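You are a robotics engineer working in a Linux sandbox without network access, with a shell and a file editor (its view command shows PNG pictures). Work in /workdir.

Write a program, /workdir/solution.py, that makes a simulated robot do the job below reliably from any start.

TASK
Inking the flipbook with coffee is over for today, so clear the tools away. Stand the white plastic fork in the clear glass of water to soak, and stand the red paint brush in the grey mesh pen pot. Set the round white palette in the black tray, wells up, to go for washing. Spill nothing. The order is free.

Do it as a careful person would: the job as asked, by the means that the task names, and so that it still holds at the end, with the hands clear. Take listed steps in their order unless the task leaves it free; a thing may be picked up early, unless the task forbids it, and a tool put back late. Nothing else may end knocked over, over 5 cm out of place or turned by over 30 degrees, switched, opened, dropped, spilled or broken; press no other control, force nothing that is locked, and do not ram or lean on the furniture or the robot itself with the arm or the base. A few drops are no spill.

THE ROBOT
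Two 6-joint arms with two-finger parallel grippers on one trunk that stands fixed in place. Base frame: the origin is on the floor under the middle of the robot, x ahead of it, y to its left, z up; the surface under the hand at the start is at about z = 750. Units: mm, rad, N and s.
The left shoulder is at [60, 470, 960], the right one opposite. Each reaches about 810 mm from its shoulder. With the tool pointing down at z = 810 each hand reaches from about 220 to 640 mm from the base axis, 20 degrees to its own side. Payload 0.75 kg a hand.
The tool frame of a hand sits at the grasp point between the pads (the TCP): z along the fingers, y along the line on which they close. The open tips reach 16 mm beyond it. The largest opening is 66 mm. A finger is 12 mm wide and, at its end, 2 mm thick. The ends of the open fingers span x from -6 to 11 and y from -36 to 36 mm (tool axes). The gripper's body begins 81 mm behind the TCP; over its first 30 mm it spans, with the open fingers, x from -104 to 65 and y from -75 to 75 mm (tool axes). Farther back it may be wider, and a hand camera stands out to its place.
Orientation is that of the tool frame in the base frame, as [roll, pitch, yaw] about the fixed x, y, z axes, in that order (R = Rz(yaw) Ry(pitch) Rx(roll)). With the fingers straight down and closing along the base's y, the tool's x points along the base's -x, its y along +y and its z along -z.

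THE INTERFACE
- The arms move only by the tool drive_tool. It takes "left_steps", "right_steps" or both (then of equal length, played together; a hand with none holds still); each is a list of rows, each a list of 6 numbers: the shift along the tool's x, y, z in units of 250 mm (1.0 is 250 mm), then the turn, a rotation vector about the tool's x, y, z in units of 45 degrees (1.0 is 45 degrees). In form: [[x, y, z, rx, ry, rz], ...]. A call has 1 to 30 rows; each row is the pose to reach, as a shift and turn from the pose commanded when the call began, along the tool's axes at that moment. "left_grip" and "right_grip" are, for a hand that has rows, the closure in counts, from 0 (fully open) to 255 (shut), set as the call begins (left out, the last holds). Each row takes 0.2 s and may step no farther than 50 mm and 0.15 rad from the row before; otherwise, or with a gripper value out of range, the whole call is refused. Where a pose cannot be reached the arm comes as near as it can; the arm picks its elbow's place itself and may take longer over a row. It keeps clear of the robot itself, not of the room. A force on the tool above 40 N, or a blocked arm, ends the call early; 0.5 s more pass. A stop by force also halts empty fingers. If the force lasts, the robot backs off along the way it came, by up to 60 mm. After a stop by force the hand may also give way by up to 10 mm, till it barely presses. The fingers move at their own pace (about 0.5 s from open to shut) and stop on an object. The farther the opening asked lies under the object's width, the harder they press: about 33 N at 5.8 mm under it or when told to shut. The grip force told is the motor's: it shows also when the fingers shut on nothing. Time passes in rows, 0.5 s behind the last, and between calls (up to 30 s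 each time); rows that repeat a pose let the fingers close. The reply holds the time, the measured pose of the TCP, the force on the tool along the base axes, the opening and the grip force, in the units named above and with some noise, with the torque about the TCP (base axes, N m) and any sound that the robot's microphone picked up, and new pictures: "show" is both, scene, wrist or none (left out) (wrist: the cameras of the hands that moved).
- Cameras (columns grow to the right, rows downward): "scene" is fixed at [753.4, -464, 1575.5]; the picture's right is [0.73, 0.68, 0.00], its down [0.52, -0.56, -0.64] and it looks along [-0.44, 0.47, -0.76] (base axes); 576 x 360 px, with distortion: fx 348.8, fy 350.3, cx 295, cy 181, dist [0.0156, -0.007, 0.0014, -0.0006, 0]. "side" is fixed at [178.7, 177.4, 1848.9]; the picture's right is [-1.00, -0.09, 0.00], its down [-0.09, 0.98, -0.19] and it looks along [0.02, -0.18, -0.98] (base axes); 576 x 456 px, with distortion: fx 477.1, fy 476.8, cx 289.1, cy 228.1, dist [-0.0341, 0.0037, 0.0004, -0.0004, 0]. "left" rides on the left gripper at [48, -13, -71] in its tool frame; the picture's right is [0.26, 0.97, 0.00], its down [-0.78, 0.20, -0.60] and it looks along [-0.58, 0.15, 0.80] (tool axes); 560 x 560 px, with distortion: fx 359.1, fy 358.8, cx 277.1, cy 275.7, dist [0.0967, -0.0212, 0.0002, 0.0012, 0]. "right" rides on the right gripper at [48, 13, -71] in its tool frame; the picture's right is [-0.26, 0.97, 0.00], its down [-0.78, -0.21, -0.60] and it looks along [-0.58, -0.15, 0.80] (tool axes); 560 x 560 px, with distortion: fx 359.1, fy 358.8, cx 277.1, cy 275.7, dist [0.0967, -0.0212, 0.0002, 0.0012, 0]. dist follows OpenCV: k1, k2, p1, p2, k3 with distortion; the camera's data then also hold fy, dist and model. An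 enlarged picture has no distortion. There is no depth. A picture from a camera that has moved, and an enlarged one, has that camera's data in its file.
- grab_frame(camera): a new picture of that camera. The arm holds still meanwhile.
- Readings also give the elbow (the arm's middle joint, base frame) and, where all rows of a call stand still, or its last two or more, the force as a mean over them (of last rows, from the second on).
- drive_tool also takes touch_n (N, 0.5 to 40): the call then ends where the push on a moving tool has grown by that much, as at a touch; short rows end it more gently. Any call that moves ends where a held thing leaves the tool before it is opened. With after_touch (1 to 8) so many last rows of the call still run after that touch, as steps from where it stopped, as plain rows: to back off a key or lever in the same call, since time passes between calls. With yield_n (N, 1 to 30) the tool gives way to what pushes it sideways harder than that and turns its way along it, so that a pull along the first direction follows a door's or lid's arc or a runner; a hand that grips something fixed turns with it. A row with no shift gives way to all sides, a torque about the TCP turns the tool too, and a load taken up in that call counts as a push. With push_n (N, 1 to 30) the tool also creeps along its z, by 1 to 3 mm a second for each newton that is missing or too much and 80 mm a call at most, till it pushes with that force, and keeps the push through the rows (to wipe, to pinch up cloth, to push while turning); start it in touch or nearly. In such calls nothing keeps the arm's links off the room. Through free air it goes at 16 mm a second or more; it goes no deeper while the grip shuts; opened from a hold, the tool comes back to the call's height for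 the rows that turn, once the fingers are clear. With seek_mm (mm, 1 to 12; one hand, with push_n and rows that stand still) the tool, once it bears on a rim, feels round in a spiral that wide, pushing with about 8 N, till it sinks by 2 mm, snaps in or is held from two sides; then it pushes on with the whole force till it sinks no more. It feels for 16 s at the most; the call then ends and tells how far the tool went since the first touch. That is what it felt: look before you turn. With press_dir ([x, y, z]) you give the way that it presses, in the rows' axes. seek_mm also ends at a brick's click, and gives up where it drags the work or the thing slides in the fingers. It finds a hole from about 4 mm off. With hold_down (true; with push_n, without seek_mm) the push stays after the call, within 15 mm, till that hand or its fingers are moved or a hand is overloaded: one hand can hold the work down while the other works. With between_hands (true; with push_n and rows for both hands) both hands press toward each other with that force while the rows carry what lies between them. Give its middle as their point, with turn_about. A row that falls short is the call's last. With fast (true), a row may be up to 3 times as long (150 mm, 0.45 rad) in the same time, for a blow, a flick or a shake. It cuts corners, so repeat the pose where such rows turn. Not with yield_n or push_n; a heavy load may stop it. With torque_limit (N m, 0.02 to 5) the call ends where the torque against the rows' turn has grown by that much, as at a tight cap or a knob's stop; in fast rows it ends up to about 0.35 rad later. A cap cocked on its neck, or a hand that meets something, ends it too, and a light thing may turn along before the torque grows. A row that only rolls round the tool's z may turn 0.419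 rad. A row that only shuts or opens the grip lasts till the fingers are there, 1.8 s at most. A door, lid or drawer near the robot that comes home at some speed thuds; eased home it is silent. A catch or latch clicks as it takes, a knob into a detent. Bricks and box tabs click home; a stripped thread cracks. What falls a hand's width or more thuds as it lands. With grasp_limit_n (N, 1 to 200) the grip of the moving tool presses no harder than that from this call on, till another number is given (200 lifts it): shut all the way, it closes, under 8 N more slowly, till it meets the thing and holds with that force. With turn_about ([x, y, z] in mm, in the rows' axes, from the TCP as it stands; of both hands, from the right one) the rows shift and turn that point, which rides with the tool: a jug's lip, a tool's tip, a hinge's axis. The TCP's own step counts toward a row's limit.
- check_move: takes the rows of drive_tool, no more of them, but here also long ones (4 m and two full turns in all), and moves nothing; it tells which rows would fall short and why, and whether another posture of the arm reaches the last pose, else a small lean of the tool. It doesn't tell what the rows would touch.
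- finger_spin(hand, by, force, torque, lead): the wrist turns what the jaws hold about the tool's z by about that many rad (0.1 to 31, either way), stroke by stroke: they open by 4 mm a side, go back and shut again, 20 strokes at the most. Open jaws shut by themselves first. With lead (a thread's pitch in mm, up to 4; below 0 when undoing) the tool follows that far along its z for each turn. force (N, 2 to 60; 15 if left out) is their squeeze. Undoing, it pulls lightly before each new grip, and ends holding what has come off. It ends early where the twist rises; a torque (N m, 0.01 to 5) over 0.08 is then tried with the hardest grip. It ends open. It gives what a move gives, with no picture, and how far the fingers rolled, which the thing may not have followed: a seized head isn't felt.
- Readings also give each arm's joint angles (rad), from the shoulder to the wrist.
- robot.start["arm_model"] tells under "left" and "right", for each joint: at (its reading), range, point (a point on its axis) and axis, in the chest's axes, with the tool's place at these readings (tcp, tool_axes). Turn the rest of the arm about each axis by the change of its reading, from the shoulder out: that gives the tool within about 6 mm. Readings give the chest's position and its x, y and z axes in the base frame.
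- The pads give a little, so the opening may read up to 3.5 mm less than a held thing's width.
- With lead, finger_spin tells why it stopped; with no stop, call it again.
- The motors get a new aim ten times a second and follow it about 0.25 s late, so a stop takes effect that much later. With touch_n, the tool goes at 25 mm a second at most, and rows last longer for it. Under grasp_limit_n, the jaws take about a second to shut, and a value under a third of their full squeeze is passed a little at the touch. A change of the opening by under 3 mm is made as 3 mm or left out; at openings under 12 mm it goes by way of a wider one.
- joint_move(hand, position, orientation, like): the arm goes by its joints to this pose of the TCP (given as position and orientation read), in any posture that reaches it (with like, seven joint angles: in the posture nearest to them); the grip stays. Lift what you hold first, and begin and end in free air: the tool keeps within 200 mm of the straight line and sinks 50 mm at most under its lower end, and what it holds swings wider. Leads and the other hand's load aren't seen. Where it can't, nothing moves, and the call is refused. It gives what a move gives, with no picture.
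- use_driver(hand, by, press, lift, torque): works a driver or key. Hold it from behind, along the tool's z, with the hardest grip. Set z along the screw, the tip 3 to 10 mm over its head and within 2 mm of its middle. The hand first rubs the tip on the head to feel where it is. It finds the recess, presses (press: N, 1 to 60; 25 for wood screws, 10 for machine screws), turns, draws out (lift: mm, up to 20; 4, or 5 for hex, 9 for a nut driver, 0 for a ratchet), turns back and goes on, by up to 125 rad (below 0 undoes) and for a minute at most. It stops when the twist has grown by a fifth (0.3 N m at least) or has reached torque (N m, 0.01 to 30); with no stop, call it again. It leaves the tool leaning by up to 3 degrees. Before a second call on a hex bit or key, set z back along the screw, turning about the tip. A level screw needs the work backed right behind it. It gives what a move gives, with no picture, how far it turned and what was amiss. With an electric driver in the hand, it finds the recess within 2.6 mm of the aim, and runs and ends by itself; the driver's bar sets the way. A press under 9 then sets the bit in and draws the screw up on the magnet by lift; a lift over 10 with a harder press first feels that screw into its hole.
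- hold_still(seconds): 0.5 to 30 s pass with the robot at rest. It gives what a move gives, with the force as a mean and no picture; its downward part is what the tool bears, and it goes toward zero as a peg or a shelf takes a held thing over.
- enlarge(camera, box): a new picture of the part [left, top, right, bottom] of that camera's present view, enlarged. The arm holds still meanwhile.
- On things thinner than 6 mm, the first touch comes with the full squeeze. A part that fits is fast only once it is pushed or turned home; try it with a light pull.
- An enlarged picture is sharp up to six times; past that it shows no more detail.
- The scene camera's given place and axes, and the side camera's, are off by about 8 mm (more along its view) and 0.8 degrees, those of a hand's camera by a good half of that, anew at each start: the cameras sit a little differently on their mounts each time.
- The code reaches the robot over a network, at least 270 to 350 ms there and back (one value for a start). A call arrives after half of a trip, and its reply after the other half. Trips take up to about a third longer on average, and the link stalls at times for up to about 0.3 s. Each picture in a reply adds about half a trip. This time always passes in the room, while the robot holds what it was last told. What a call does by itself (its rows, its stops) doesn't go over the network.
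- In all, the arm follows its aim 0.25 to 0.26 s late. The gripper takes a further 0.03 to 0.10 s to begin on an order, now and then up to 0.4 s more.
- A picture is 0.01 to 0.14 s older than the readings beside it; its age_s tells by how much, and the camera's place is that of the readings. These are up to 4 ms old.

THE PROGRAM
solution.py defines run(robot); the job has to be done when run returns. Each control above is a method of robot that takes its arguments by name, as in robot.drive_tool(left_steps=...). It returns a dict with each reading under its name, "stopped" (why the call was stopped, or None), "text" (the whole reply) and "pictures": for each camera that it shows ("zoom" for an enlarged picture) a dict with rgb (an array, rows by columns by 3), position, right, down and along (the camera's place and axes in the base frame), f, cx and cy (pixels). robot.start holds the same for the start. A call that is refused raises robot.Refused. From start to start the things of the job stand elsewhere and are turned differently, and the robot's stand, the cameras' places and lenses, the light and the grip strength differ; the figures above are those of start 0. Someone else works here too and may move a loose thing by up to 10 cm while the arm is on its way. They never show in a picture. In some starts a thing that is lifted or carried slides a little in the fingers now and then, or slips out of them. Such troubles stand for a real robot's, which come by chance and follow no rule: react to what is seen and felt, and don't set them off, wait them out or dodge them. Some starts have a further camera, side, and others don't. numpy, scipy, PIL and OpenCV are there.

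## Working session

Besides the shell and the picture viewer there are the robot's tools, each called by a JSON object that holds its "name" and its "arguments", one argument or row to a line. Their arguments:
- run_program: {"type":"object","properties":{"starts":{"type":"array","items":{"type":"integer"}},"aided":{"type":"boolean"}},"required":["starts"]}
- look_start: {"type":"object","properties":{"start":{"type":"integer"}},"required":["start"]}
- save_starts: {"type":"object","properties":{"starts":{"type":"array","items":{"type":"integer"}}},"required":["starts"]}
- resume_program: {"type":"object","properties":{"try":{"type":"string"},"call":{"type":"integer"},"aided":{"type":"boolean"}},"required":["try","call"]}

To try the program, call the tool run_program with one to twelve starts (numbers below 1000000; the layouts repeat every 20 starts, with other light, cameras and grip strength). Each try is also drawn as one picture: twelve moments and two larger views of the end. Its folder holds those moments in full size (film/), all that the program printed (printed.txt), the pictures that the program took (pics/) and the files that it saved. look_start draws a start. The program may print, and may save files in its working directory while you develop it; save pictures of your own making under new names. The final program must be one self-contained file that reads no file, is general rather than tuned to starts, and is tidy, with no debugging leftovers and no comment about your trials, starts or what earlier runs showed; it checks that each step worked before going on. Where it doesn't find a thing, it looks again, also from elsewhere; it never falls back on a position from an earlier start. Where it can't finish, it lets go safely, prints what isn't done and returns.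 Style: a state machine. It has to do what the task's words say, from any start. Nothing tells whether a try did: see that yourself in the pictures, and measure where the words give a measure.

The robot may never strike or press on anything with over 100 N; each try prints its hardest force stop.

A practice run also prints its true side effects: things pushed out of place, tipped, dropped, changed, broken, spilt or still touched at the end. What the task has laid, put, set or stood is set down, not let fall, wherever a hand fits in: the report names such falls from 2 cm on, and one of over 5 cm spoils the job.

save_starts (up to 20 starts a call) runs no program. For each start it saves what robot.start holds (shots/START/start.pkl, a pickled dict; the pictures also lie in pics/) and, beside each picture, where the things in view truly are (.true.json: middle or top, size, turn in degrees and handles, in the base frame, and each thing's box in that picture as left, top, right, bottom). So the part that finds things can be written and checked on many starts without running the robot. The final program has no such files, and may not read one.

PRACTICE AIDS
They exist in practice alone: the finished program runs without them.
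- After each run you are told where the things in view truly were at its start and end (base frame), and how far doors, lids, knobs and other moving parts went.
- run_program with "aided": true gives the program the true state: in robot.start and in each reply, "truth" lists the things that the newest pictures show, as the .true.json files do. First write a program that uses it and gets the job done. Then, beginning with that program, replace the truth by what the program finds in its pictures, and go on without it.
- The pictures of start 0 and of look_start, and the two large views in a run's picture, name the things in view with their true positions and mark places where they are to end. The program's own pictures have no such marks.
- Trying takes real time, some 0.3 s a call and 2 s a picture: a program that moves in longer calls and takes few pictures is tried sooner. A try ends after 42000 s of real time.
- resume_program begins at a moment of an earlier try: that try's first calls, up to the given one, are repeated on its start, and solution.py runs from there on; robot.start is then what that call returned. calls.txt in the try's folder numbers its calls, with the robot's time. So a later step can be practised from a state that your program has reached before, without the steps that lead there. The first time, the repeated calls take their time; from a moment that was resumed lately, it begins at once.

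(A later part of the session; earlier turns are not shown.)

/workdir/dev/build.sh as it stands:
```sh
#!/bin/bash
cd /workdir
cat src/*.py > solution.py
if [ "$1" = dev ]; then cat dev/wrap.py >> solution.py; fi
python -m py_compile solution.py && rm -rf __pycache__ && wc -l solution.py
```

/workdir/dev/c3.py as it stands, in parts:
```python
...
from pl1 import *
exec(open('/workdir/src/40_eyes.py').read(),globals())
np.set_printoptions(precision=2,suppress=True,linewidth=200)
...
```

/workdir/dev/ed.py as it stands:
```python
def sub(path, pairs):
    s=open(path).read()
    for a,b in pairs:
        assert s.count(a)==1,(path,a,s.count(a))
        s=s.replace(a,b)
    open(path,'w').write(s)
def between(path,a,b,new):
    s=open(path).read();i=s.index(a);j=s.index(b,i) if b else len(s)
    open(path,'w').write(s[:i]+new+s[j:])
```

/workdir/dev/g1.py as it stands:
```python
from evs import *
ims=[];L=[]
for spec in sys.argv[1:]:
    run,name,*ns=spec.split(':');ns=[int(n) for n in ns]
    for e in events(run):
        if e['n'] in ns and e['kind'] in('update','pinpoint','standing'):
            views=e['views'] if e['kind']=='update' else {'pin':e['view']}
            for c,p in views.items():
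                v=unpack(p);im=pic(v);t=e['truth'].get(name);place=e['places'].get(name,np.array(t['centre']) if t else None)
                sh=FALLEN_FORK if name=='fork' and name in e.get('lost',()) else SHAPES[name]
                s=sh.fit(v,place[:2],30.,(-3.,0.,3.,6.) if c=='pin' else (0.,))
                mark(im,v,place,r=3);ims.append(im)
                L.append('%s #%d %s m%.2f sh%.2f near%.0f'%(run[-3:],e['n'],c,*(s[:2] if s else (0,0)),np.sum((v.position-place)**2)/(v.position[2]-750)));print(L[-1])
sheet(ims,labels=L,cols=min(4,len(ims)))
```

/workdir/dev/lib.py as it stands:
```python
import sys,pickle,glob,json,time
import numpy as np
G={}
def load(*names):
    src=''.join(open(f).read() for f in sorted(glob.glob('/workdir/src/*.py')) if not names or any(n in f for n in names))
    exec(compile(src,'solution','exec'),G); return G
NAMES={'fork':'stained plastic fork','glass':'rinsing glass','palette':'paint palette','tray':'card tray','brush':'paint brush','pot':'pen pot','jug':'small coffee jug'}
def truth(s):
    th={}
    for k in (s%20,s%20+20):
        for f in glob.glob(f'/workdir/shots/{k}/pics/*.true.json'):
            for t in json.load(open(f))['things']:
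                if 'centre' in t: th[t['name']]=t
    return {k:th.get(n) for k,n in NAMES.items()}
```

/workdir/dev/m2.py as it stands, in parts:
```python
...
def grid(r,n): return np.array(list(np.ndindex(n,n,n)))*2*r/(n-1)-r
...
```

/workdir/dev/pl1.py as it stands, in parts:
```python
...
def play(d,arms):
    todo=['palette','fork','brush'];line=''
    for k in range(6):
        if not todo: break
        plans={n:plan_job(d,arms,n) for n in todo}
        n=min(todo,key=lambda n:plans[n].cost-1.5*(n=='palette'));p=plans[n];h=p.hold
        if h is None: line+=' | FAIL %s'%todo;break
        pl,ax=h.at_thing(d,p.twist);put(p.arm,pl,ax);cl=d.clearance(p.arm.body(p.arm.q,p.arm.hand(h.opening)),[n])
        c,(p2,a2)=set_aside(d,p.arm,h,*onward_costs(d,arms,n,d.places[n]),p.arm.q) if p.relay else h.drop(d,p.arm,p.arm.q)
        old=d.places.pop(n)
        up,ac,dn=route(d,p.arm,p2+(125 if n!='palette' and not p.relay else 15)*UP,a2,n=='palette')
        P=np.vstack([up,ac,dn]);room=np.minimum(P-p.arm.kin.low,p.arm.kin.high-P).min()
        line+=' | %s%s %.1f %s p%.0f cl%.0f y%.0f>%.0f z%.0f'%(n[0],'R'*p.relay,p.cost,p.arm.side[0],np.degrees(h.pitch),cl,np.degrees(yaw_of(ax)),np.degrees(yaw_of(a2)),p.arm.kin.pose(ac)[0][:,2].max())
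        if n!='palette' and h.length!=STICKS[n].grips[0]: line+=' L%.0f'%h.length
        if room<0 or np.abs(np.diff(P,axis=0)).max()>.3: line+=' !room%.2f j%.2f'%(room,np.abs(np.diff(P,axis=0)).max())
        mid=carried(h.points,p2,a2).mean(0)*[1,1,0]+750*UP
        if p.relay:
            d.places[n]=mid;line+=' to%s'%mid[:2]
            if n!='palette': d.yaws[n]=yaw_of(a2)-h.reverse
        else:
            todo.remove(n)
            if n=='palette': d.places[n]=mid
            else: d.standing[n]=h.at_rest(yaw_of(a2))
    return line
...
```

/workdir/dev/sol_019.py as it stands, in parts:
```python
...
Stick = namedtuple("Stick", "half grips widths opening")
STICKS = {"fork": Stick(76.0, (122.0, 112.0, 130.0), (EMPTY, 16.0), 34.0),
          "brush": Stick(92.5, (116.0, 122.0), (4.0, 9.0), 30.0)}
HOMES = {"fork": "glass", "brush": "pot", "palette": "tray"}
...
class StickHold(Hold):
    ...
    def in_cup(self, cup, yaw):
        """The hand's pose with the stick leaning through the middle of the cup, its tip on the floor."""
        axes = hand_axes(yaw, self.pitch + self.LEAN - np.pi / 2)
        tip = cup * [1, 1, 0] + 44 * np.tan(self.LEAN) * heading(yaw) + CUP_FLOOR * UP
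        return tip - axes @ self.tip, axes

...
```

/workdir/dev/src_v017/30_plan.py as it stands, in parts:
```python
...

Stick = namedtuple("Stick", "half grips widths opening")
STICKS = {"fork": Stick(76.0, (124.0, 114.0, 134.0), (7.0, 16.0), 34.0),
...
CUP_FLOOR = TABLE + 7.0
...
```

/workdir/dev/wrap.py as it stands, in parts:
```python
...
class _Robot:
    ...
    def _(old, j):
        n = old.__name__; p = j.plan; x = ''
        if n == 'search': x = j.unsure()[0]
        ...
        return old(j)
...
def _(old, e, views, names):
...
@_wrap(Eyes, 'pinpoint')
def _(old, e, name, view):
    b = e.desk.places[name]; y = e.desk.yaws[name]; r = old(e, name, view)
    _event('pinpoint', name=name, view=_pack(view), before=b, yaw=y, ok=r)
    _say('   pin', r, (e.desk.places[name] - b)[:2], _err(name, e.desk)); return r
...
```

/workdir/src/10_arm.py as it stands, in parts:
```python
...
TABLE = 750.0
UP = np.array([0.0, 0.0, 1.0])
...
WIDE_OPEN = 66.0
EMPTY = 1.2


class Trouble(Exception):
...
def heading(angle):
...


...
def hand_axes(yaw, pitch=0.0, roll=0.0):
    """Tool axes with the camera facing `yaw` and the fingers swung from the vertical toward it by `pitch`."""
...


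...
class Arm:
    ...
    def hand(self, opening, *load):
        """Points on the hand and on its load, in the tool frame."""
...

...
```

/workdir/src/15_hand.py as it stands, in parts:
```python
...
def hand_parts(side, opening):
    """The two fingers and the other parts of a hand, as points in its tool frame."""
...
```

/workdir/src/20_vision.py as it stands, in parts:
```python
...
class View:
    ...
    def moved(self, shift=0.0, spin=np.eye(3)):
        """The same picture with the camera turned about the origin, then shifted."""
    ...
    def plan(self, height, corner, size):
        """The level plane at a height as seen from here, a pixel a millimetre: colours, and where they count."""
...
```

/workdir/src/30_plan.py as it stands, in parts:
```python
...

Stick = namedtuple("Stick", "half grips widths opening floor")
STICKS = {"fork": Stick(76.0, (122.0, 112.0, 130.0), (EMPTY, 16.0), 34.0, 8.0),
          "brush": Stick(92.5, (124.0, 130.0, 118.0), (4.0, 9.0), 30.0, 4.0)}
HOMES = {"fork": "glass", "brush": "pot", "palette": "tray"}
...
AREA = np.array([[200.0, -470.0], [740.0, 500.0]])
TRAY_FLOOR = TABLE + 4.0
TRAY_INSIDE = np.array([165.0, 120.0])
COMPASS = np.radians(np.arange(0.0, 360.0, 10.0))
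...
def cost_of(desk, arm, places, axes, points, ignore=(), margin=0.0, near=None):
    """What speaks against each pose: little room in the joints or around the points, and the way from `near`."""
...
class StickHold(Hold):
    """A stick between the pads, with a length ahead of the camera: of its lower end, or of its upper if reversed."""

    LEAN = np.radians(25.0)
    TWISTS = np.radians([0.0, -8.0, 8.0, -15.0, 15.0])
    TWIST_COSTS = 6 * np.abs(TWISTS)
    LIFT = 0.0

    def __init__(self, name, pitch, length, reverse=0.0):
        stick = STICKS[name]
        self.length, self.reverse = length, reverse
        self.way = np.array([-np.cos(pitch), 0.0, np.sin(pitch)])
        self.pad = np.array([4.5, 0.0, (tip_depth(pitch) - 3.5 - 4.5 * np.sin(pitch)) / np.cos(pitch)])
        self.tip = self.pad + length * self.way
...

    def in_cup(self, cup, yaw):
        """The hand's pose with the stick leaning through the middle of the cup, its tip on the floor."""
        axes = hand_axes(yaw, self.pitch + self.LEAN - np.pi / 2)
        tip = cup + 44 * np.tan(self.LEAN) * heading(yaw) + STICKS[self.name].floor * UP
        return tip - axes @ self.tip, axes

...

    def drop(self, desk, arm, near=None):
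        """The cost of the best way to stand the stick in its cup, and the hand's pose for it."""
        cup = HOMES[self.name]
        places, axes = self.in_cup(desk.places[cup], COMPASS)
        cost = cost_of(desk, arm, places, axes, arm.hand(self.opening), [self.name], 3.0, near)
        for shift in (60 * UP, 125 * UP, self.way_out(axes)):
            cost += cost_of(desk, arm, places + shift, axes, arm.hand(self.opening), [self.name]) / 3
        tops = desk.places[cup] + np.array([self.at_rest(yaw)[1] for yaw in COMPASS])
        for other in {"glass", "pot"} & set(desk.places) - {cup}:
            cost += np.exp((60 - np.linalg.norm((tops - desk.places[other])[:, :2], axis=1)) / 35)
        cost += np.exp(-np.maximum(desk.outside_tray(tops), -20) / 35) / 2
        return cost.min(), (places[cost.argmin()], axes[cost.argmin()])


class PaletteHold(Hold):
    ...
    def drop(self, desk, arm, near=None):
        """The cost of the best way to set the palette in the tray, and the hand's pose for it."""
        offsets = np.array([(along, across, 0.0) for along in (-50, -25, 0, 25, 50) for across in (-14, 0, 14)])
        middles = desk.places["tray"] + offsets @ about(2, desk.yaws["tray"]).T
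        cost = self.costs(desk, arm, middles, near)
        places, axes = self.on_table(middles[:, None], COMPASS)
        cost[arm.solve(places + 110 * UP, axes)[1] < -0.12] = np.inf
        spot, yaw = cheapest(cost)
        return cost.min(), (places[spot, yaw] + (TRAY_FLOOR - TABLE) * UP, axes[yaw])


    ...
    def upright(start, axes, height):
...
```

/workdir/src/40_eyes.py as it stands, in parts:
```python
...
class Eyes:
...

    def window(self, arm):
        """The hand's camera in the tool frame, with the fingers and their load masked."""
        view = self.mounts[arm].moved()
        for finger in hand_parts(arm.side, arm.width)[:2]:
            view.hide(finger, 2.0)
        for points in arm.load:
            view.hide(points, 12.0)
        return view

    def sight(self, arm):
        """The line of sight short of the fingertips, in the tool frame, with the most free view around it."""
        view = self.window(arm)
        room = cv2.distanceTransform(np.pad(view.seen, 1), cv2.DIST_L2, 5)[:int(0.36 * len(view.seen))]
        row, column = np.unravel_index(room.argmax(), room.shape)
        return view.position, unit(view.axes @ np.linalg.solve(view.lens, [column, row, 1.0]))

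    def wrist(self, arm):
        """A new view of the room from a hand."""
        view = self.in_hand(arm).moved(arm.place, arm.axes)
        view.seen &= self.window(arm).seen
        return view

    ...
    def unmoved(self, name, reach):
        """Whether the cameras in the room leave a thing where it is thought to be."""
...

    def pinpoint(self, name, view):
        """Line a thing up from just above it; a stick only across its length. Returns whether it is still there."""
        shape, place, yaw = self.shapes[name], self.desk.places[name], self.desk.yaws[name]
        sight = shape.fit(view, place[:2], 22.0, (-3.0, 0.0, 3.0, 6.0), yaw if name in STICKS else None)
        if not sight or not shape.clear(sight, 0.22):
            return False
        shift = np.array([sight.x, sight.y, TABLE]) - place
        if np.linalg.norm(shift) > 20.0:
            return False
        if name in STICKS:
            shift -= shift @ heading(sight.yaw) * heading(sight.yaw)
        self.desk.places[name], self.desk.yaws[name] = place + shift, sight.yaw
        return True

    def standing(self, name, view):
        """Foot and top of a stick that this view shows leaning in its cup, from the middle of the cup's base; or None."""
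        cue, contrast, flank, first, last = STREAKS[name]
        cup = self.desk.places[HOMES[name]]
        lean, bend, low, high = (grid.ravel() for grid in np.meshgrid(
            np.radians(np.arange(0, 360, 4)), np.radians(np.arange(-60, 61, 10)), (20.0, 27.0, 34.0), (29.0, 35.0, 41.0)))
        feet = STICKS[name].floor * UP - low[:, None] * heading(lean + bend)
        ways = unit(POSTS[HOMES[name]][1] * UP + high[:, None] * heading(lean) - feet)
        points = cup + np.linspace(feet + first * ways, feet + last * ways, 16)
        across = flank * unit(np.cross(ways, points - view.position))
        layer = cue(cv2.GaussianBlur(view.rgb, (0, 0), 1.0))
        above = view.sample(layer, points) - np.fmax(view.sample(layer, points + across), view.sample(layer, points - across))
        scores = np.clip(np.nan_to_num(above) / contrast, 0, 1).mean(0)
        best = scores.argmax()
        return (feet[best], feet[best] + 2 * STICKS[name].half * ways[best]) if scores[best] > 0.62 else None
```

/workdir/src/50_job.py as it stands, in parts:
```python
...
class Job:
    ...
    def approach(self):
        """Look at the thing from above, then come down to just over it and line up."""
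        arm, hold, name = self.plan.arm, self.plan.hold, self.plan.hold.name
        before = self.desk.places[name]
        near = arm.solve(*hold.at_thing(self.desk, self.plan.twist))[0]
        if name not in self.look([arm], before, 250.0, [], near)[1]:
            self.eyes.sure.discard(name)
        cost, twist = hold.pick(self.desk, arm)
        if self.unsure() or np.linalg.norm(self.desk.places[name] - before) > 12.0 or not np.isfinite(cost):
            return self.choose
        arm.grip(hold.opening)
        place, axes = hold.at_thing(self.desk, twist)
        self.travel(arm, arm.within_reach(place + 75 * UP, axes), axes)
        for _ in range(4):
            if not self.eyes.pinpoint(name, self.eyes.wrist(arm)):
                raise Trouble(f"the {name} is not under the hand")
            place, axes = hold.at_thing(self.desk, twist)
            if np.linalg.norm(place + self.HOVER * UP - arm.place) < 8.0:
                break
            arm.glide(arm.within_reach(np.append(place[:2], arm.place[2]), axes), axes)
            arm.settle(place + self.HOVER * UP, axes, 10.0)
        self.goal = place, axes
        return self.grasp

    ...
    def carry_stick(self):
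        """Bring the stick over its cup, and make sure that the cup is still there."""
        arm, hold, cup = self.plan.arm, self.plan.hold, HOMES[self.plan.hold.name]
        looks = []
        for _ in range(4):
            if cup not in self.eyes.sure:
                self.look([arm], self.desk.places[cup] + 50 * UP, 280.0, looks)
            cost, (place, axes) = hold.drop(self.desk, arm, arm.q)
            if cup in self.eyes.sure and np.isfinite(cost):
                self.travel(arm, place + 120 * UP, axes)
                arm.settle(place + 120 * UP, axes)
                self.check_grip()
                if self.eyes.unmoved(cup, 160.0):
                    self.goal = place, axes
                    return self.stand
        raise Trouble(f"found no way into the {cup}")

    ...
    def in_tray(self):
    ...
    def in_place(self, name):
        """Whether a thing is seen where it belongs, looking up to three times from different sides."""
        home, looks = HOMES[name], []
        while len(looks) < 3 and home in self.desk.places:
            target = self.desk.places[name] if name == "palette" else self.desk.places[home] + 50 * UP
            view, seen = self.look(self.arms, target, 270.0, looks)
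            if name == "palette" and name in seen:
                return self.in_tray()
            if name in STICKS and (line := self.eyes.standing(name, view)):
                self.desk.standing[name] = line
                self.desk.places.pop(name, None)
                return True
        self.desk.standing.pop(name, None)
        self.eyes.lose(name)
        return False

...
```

View /workdir/dev/g.png

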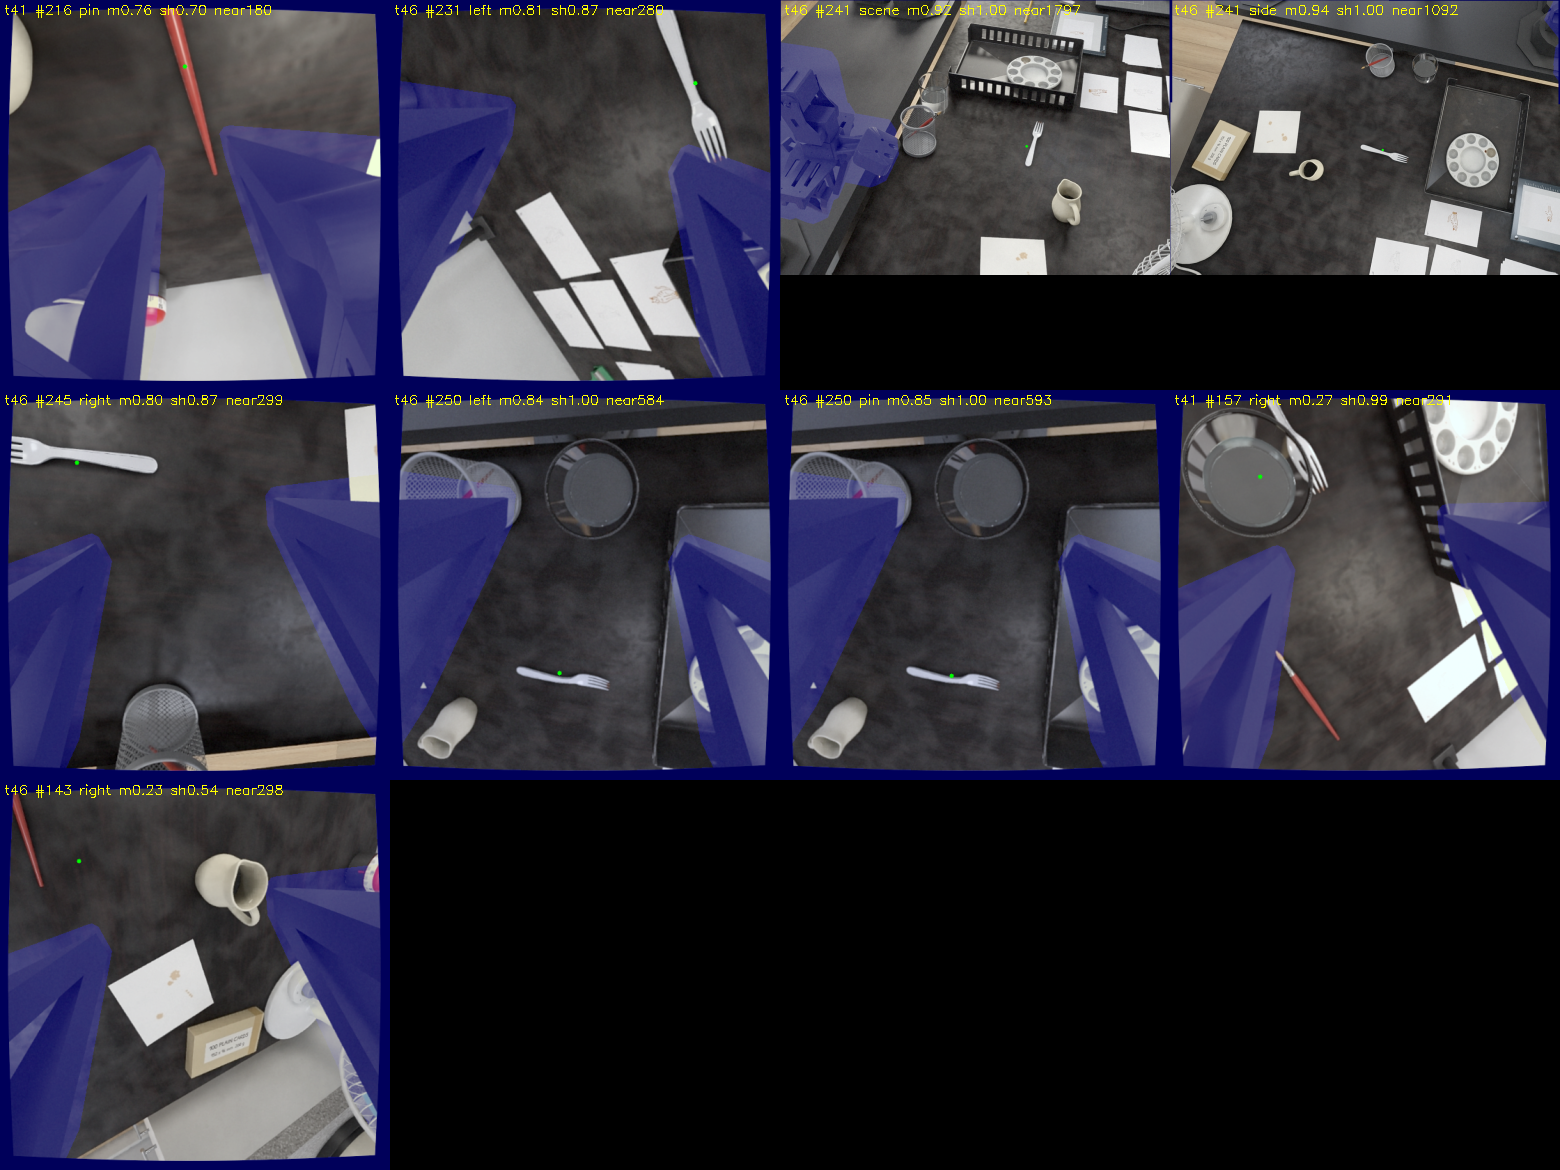

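```bash
cd /workdir && cat > /tmp/e2.py <<'EOF'
import sys; sys.path.insert(0,'dev')
from ed import *
sub('src/30_plan.py',[('''"half grips widths opening floor")''','''"half grips widths opening")'''),
('''(EMPTY, 16.0), 34.0, 8.0)''','''(EMPTY, 16.0), 34.0)'''),
('''(4.0, 9.0), 30.0, 4.0)''','''(4.0, 9.0), 30.0)'''),
('''TRAY_FLOOR = TABLE + 4.0\n''','''CUP_FLOOR = 8.0\nTRAY_FLOOR = 4.0\n'''),
('''(TRAY_FLOOR - TABLE) * UP''','''TRAY_FLOOR * UP'''),
('''    LEAN = np.radians(25.0)\n''',''),
('''6 * np.abs(TWISTS)''','''14 * np.abs(TWISTS)'''),
('''    def in_cup(self, cup, yaw):
        """The hand's pose with the stick leaning through the middle of the cup, its tip on the floor."""
        axes = hand_axes(yaw, self.pitch + self.LEAN - np.pi / 2)
        tip = cup + 44 * np.tan(self.LEAN) * heading(yaw) + STICKS[self.name].floor * UP
''','''    def in_cup(self, cup, yaw, lean):
        """The hand's pose with the stick leaning through the middle of the cup, its tip on the floor."""
        axes = hand_axes(yaw, self.pitch + lean - np.pi / 2)
        tip = cup + 44 * np.tan(lean) * heading(yaw) + CUP_FLOOR * UP
'''),
('''STICKS[self.name].floor * UP\n        return foot''','''CUP_FLOOR * UP\n        return foot'''),
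('''    def drop(self, desk, arm, near=None):
        """The cost of the best way to stand the stick in its cup, and the hand's pose for it."""
        cup = HOMES[self.name]
        places, axes = self.in_cup(desk.places[cup], COMPASS)
''','''    def drop(self, desk, arm, near=None, loose=False):
        """The cost of the best way to stand the stick in its cup, and the hand's pose for it.

        A loose stick may hang straight down, so it goes in nearly upright.
        """
        cup = HOMES[self.name]
        places, axes = self.in_cup(desk.places[cup], COMPASS, np.radians(10.0 if loose else 25.0))
''')])
sub('src/40_eyes.py',[('''STICKS[name].floor * UP''','''CUP_FLOOR * UP'''),
('''    def window(self, arm):
        """The hand's camera in the tool frame, with the fingers and their load masked."""
        view = self.mounts[arm].moved()
        for finger in hand_parts(arm.side, arm.width)[:2]:''','''    def window(self, arm, opening):
        """The hand's camera in the tool frame, with the fingers and their load masked."""
        view = self.mounts[arm].moved()
        for finger in hand_parts(arm.side, opening)[:2]:'''),
('''        view = self.window(arm)\n        room''','''        view = self.window(arm, arm.width if arm.load else WIDE_OPEN)\n        room'''),
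('''self.window(arm).seen''','''self.window(arm, arm.width).seen'''),
('''    def pinpoint(self, name, view):
        """Line a thing up from just above it; a stick only across its length. Returns whether it is still there."""''','''    def pinpoint(self, name, view, reach):
        """Line a thing up from just above it; a stick only across its length. Returns whether it is still within reach."""'''),
('''place[:2], 22.0, (-3.0''','''place[:2], reach + 2, (-3.0'''),
('''if np.linalg.norm(shift) > 20.0:''','''if np.linalg.norm(shift) > reach:''')])
sub('src/50_job.py',[('''self.eyes.pinpoint(name, self.eyes.wrist(arm))''','''self.eyes.pinpoint(name, self.eyes.wrist(arm), 34.0 if self.plan.relay else 20.0)'''),
('''            cost, (place, axes) = hold.drop(self.desk, arm, arm.q)
            if cup in''','''            loose = arm.width < LOOSE
            cost, (place, axes) = hold.drop(self.desk, arm, arm.q, loose)
            if cup in'''),
('''                if self.eyes.unmoved(cup, 160.0):
                    self.goal = place, axes''','''                if self.eyes.unmoved(cup, 160.0) and loose == (arm.width < LOOSE):
                    self.goal = place, axes'''),
('''            if name == "palette" and name in seen:
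                return self.in_tray()
''',''),
('''                self.desk.places.pop(name, None)
                return True
''','''                self.desk.places.pop(name, None)
                return True
            if name in seen:
                return name == "palette" and self.in_tray()
''')])
sub('src/10_arm.py',[('''EMPTY = 1.2\n''','''EMPTY = 1.2\nLOOSE = 4.0\n''')])
sub('dev/wrap.py',[('def _(old, e, name, view):\n    b = e.desk.places[name]; y = e.desk.yaws[name]; r = old(e, name, view)','def _(old, e, name, view, reach):\n    b = e.desk.places[name]; y = e.desk.yaws[name]; r = old(e, name, view, reach)')])
sub('dev/pl1.py',[('''        old=d.places.pop(n)\n''','''        if n=='fork' and not p.relay: line+=' | loose%.1f'%h.drop(d,p.arm,p.arm.q,True)[0]
        if n!='palette' and p.twist: line+=' | TW%.0f'%np.degrees(p.twist)
        old=d.places.pop(n)\n''')])
EOF
python /tmp/e2.py && python dev/pl1.py | sed -e 's/ z[0-9]*//g' -e 's/ y-*[0-9]*>-*[0-9]*//g'
```

```text
 0  | loose0.7 | f 1.1 r p12 cl21 | b 2.8 r p12 cl5 L130 | pR 4.7 r p-28 cl39 to[494. -22.] | p 1.7 l p30 cl27 6.2s
 1  | p 2.9 r p37 cl34 | loose0.6 | f 2.2 r p4 cl14 L130 | b 2.2 r p28 cl10 L130 0.6s
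 2  | p 2.2 l p37 cl25 | b 1.0 r p20 cl48 L130 | loose1.1 | f 1.6 l p4 cl20 0.5s
 3  | loose0.6 | f 1.0 r p12 cl36 | b 1.7 r p4 cl15 L130 | p 3.9 l p30 cl9 0.7s
 4  | loose0.6 | f 1.8 r p12 cl9 | b 2.0 r p20 cl11 L130 | pR 5.3 r p-20 cl28 to[522. -22.] | p 2.5 l p-28 cl13 4.7s
 5  | p 1.1 l p22 cl26 | loose1.6 | f 1.5 l p4 cl14 | b 1.9 r p4 cl28 L130 0.9s
 6  | p 2.3 l p37 cl21 | b 2.1 r p-4 cl33 L130 | loose0.9 | TW-8 | f 4.4 r p28 cl34 L130 0.4s
 7  | b 1.1 r p12 cl34 L130 | pR 4.7 r p-28 cl47 to[550.   6.] | p 1.7 l p30 cl37 | loose0.5 | TW8 | f 4.3 r p36 cl12 L130 3.7s
 8  | p 2.1 l p30 cl24 | b 1.1 r p20 cl33 L130 | looseinf | f 1.5 l p4 cl26 0.6s
 9  | p 2.1 l p30 cl18 | loose1.9 | f 1.6 l p12 cl11 | b 2.0 r p-4 cl18 L130 0.6s
10  | b 1.8 r p20 cl13 L130 | fR 4.1 r p36 cl23 L115 to[ 438. -246.] | loose0.6 | f 0.8 r p12 cl54 | pR 6.5 r p-28 cl48 to[ 270. -106.] | p 0.7 l p0 cl27 9.1s
11  | p 2.0 l p30 cl30 | b 1.5 r p28 cl25 L130 | loose0.8 | f 1.7 l p4 cl17 L130 0.6s
12  | loose0.5 | f 0.7 r p20 cl54 | b 0.9 r p12 cl70 L130 | pR 5.1 r p-28 cl70 to[466. -22.] | p 1.0 l p-12 cl24 5.0s
13  | b 1.5 r p4 cl30 L130 | loose1.6 | f 1.9 l p12 cl14 | pR 5.2 r p37 cl35 to[438. -22.] | p 0.9 l p-12 cl25 5.0s
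14  | loose0.5 | f 1.4 r p12 cl15 L130 | b 2.5 r p20 cl9 L130 | pR 4.0 r p-28 cl63 to[438. -22.] | p 0.8 l p-12 cl30 4.9s
15  | p 1.6 l p30 cl42 | b 1.1 r p12 cl37 L130 | loose1.5 | f 1.4 l p4 cl17 0.7s
16  | p 1.9 l p37 cl39 | b 1.8 r p4 cl52 L130 | looseinf | f 2.6 l p-4 cl19 0.6s
17  | p 1.5 r p-20 cl56 | loose0.7 | f 1.0 r p20 cl22 | b 1.2 r p20 cl30 L130 0.7s
18  | p 1.0 l p22 cl38 | b 1.7 r p4 cl52 L130 | fR 6.8 l p24 cl7 L45 to[270. 174.] | loose0.6 | f 0.9 l p12 cl24 2.6s
19  | p 2.0 l p30 cl29 | b 1.3 r p12 cl19 L130 | loose0.8 | f 1.7 r p12 cl12 L130 0.7s
```

```bash
cd /workdir && cat > /tmp/e3.py <<'EOF'
import sys; sys.path.insert(0,'dev')
from ed import *
sub('src/30_plan.py',[('''        tip = cup + 44 * np.tan(lean) * heading(yaw) + CUP_FLOOR * UP''','''        tip = cup + 46 * np.tan(lean)[:, None] * heading(yaw) + CUP_FLOOR * UP'''),
('''        A loose stick may hang straight down, so it goes in nearly upright.
''','''        Steep is best, above all for a loose stick: it then goes in even if it has swung to hang straight down.
'''),
('''        places, axes = self.in_cup(desk.places[cup], COMPASS, np.radians(10.0 if loose else 25.0))
        cost = cost_of(desk, arm, places, axes, arm.hand(self.opening), [self.name], 3.0, near)
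''','''        yaws, leans = (grid.ravel() for grid in np.meshgrid(COMPASS, np.radians([12, 18] if loose else [18, 25])))
        places, axes = self.in_cup(desk.places[cup], yaws, leans)
        cost = cost_of(desk, arm, places, axes, arm.hand(self.opening), [self.name], 3.0, near) + 4 * (leans - leans[0])
'''),
('''for yaw in COMPASS])
        for other''','''for yaw in yaws])
        for other''')])
sub('dev/pl1.py',[('''        if n!='palette' and p.twist''','''        if n!='palette' and not p.relay: line+=' | lean%.0f'%np.degrees(np.arccos(-(a2@h.way)[2]))
        if n!='palette' and p.twist''')])
EOF
python /tmp/e3.py && python dev/pl1.py | sed -e 's/ z[0-9]*//g' -e 's/ y-*[0-9]*>-*[0-9]*//g' -e 's/| l/l/g'
```

```text
 0  loose0.7 lean18 | f 0.9 r p20 cl22 lean18 | b 2.6 r p12 cl5 | pR 4.7 r p-28 cl39 to[494. -22.] | p 1.7 l p30 cl27 5.8s
 1  | p 2.9 r p37 cl34 lean18 | b 2.0 r p12 cl9 L130 loose0.5 lean18 | f 2.1 r p4 cl14 L130 0.6s
 2  | p 2.2 l p37 cl25 lean18 | b 0.8 r p20 cl42 loose1.1 lean18 | f 1.6 l p4 cl20 0.6s
 3  loose0.6 lean18 | f 0.7 r p12 cl36 lean18 | b 1.4 r p4 cl16 | p 3.9 l p30 cl9 0.7s
 4  loose0.6 lean18 | f 1.7 r p20 cl9 lean18 | b 1.8 r p20 cl11 L130 | pR 5.3 r p-20 cl28 to[522. -22.] | p 2.5 l p-28 cl13 4.3s
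 5  | p 1.1 l p22 cl26 loose1.2 lean18 | f 1.5 l p4 cl14 lean18 | b 1.7 r p4 cl27 0.8s
 6  | p 2.3 l p37 cl21 lean18 | b 1.8 r p4 cl35 loose0.8 lean18 | f 3.1 r p36 cl22 L130 0.4s
 7  lean18 | b 0.9 r p20 cl34 | pR 4.7 r p-28 cl47 to[550.   6.] | p 1.7 l p30 cl37 loose0.5 lean18 | TW8 | f 4.3 r p36 cl12 L130 3.5s
 8  | p 2.1 l p30 cl24 lean18 | b 0.9 r p20 cl33 loose1.0 lean18 | f 1.5 l p12 cl13 0.6s
 9  | p 2.1 l p30 cl18 loose1.2 lean18 | f 1.7 l p12 cl11 lean18 | b 2.1 r p4 cl11 0.7s
10  lean18 | b 1.7 r p20 cl13 L130 | fR 3.9 r p36 cl23 L115 to[ 438. -246.] loose0.6 lean18 | f 0.7 r p12 cl54 | pR 6.5 r p-28 cl48 to[ 270. -106.] | p 0.7 l p0 cl27 7.5s
11  | p 2.0 l p30 cl30 lean18 | b 1.3 r p28 cl23 loose1.0 lean18 | f 1.5 l p4 cl16 0.7s
12  loose0.5 lean18 | f 0.7 r p20 cl54 lean18 | b 0.7 r p12 cl70 | pR 5.1 r p-28 cl70 to[466. -22.] | p 1.0 l p-12 cl24 4.5s
13  lean18 | b 1.2 r p4 cl35 loose1.2 lean18 | f 1.7 l p12 cl14 | pR 5.0 r p37 cl62 to[466. -22.] | p 1.0 l p-12 cl30 4.6s
14  loose0.5 lean18 | f 1.4 r p12 cl15 L130 lean18 | b 2.4 r p20 cl9 L130 | pR 4.0 r p-28 cl63 to[438. -22.] | p 0.8 l p-12 cl30 4.1s
15  | p 1.6 l p30 cl42 lean18 | b 0.9 r p12 cl31 loose1.2 lean18 | f 1.4 l p4 cl17 0.8s
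16  | p 1.9 l p37 cl39 lean18 | b 1.6 r p4 cl56 loose2.1 lean18 | f 3.0 l p-4 cl19 0.8s
17  | p 1.5 r p-20 cl56 loose0.7 lean18 | f 0.9 r p20 cl22 lean18 | b 1.0 r p20 cl26 0.9s
18  | p 1.0 l p22 cl38 lean18 | b 1.4 r p4 cl47 | fR 6.6 l p24 cl7 L45 to[270. 174.] loose0.5 lean18 | f 0.8 l p12 cl24 2.5s
19  | p 2.0 l p30 cl29 lean18 | b 1.1 r p12 cl19 loose0.5 lean18 | f 1.7 r p20 cl11 L130 0.8s
```

```bash
cd /workdir && dev/build.sh dev
```

```text
1568 solution.py
```

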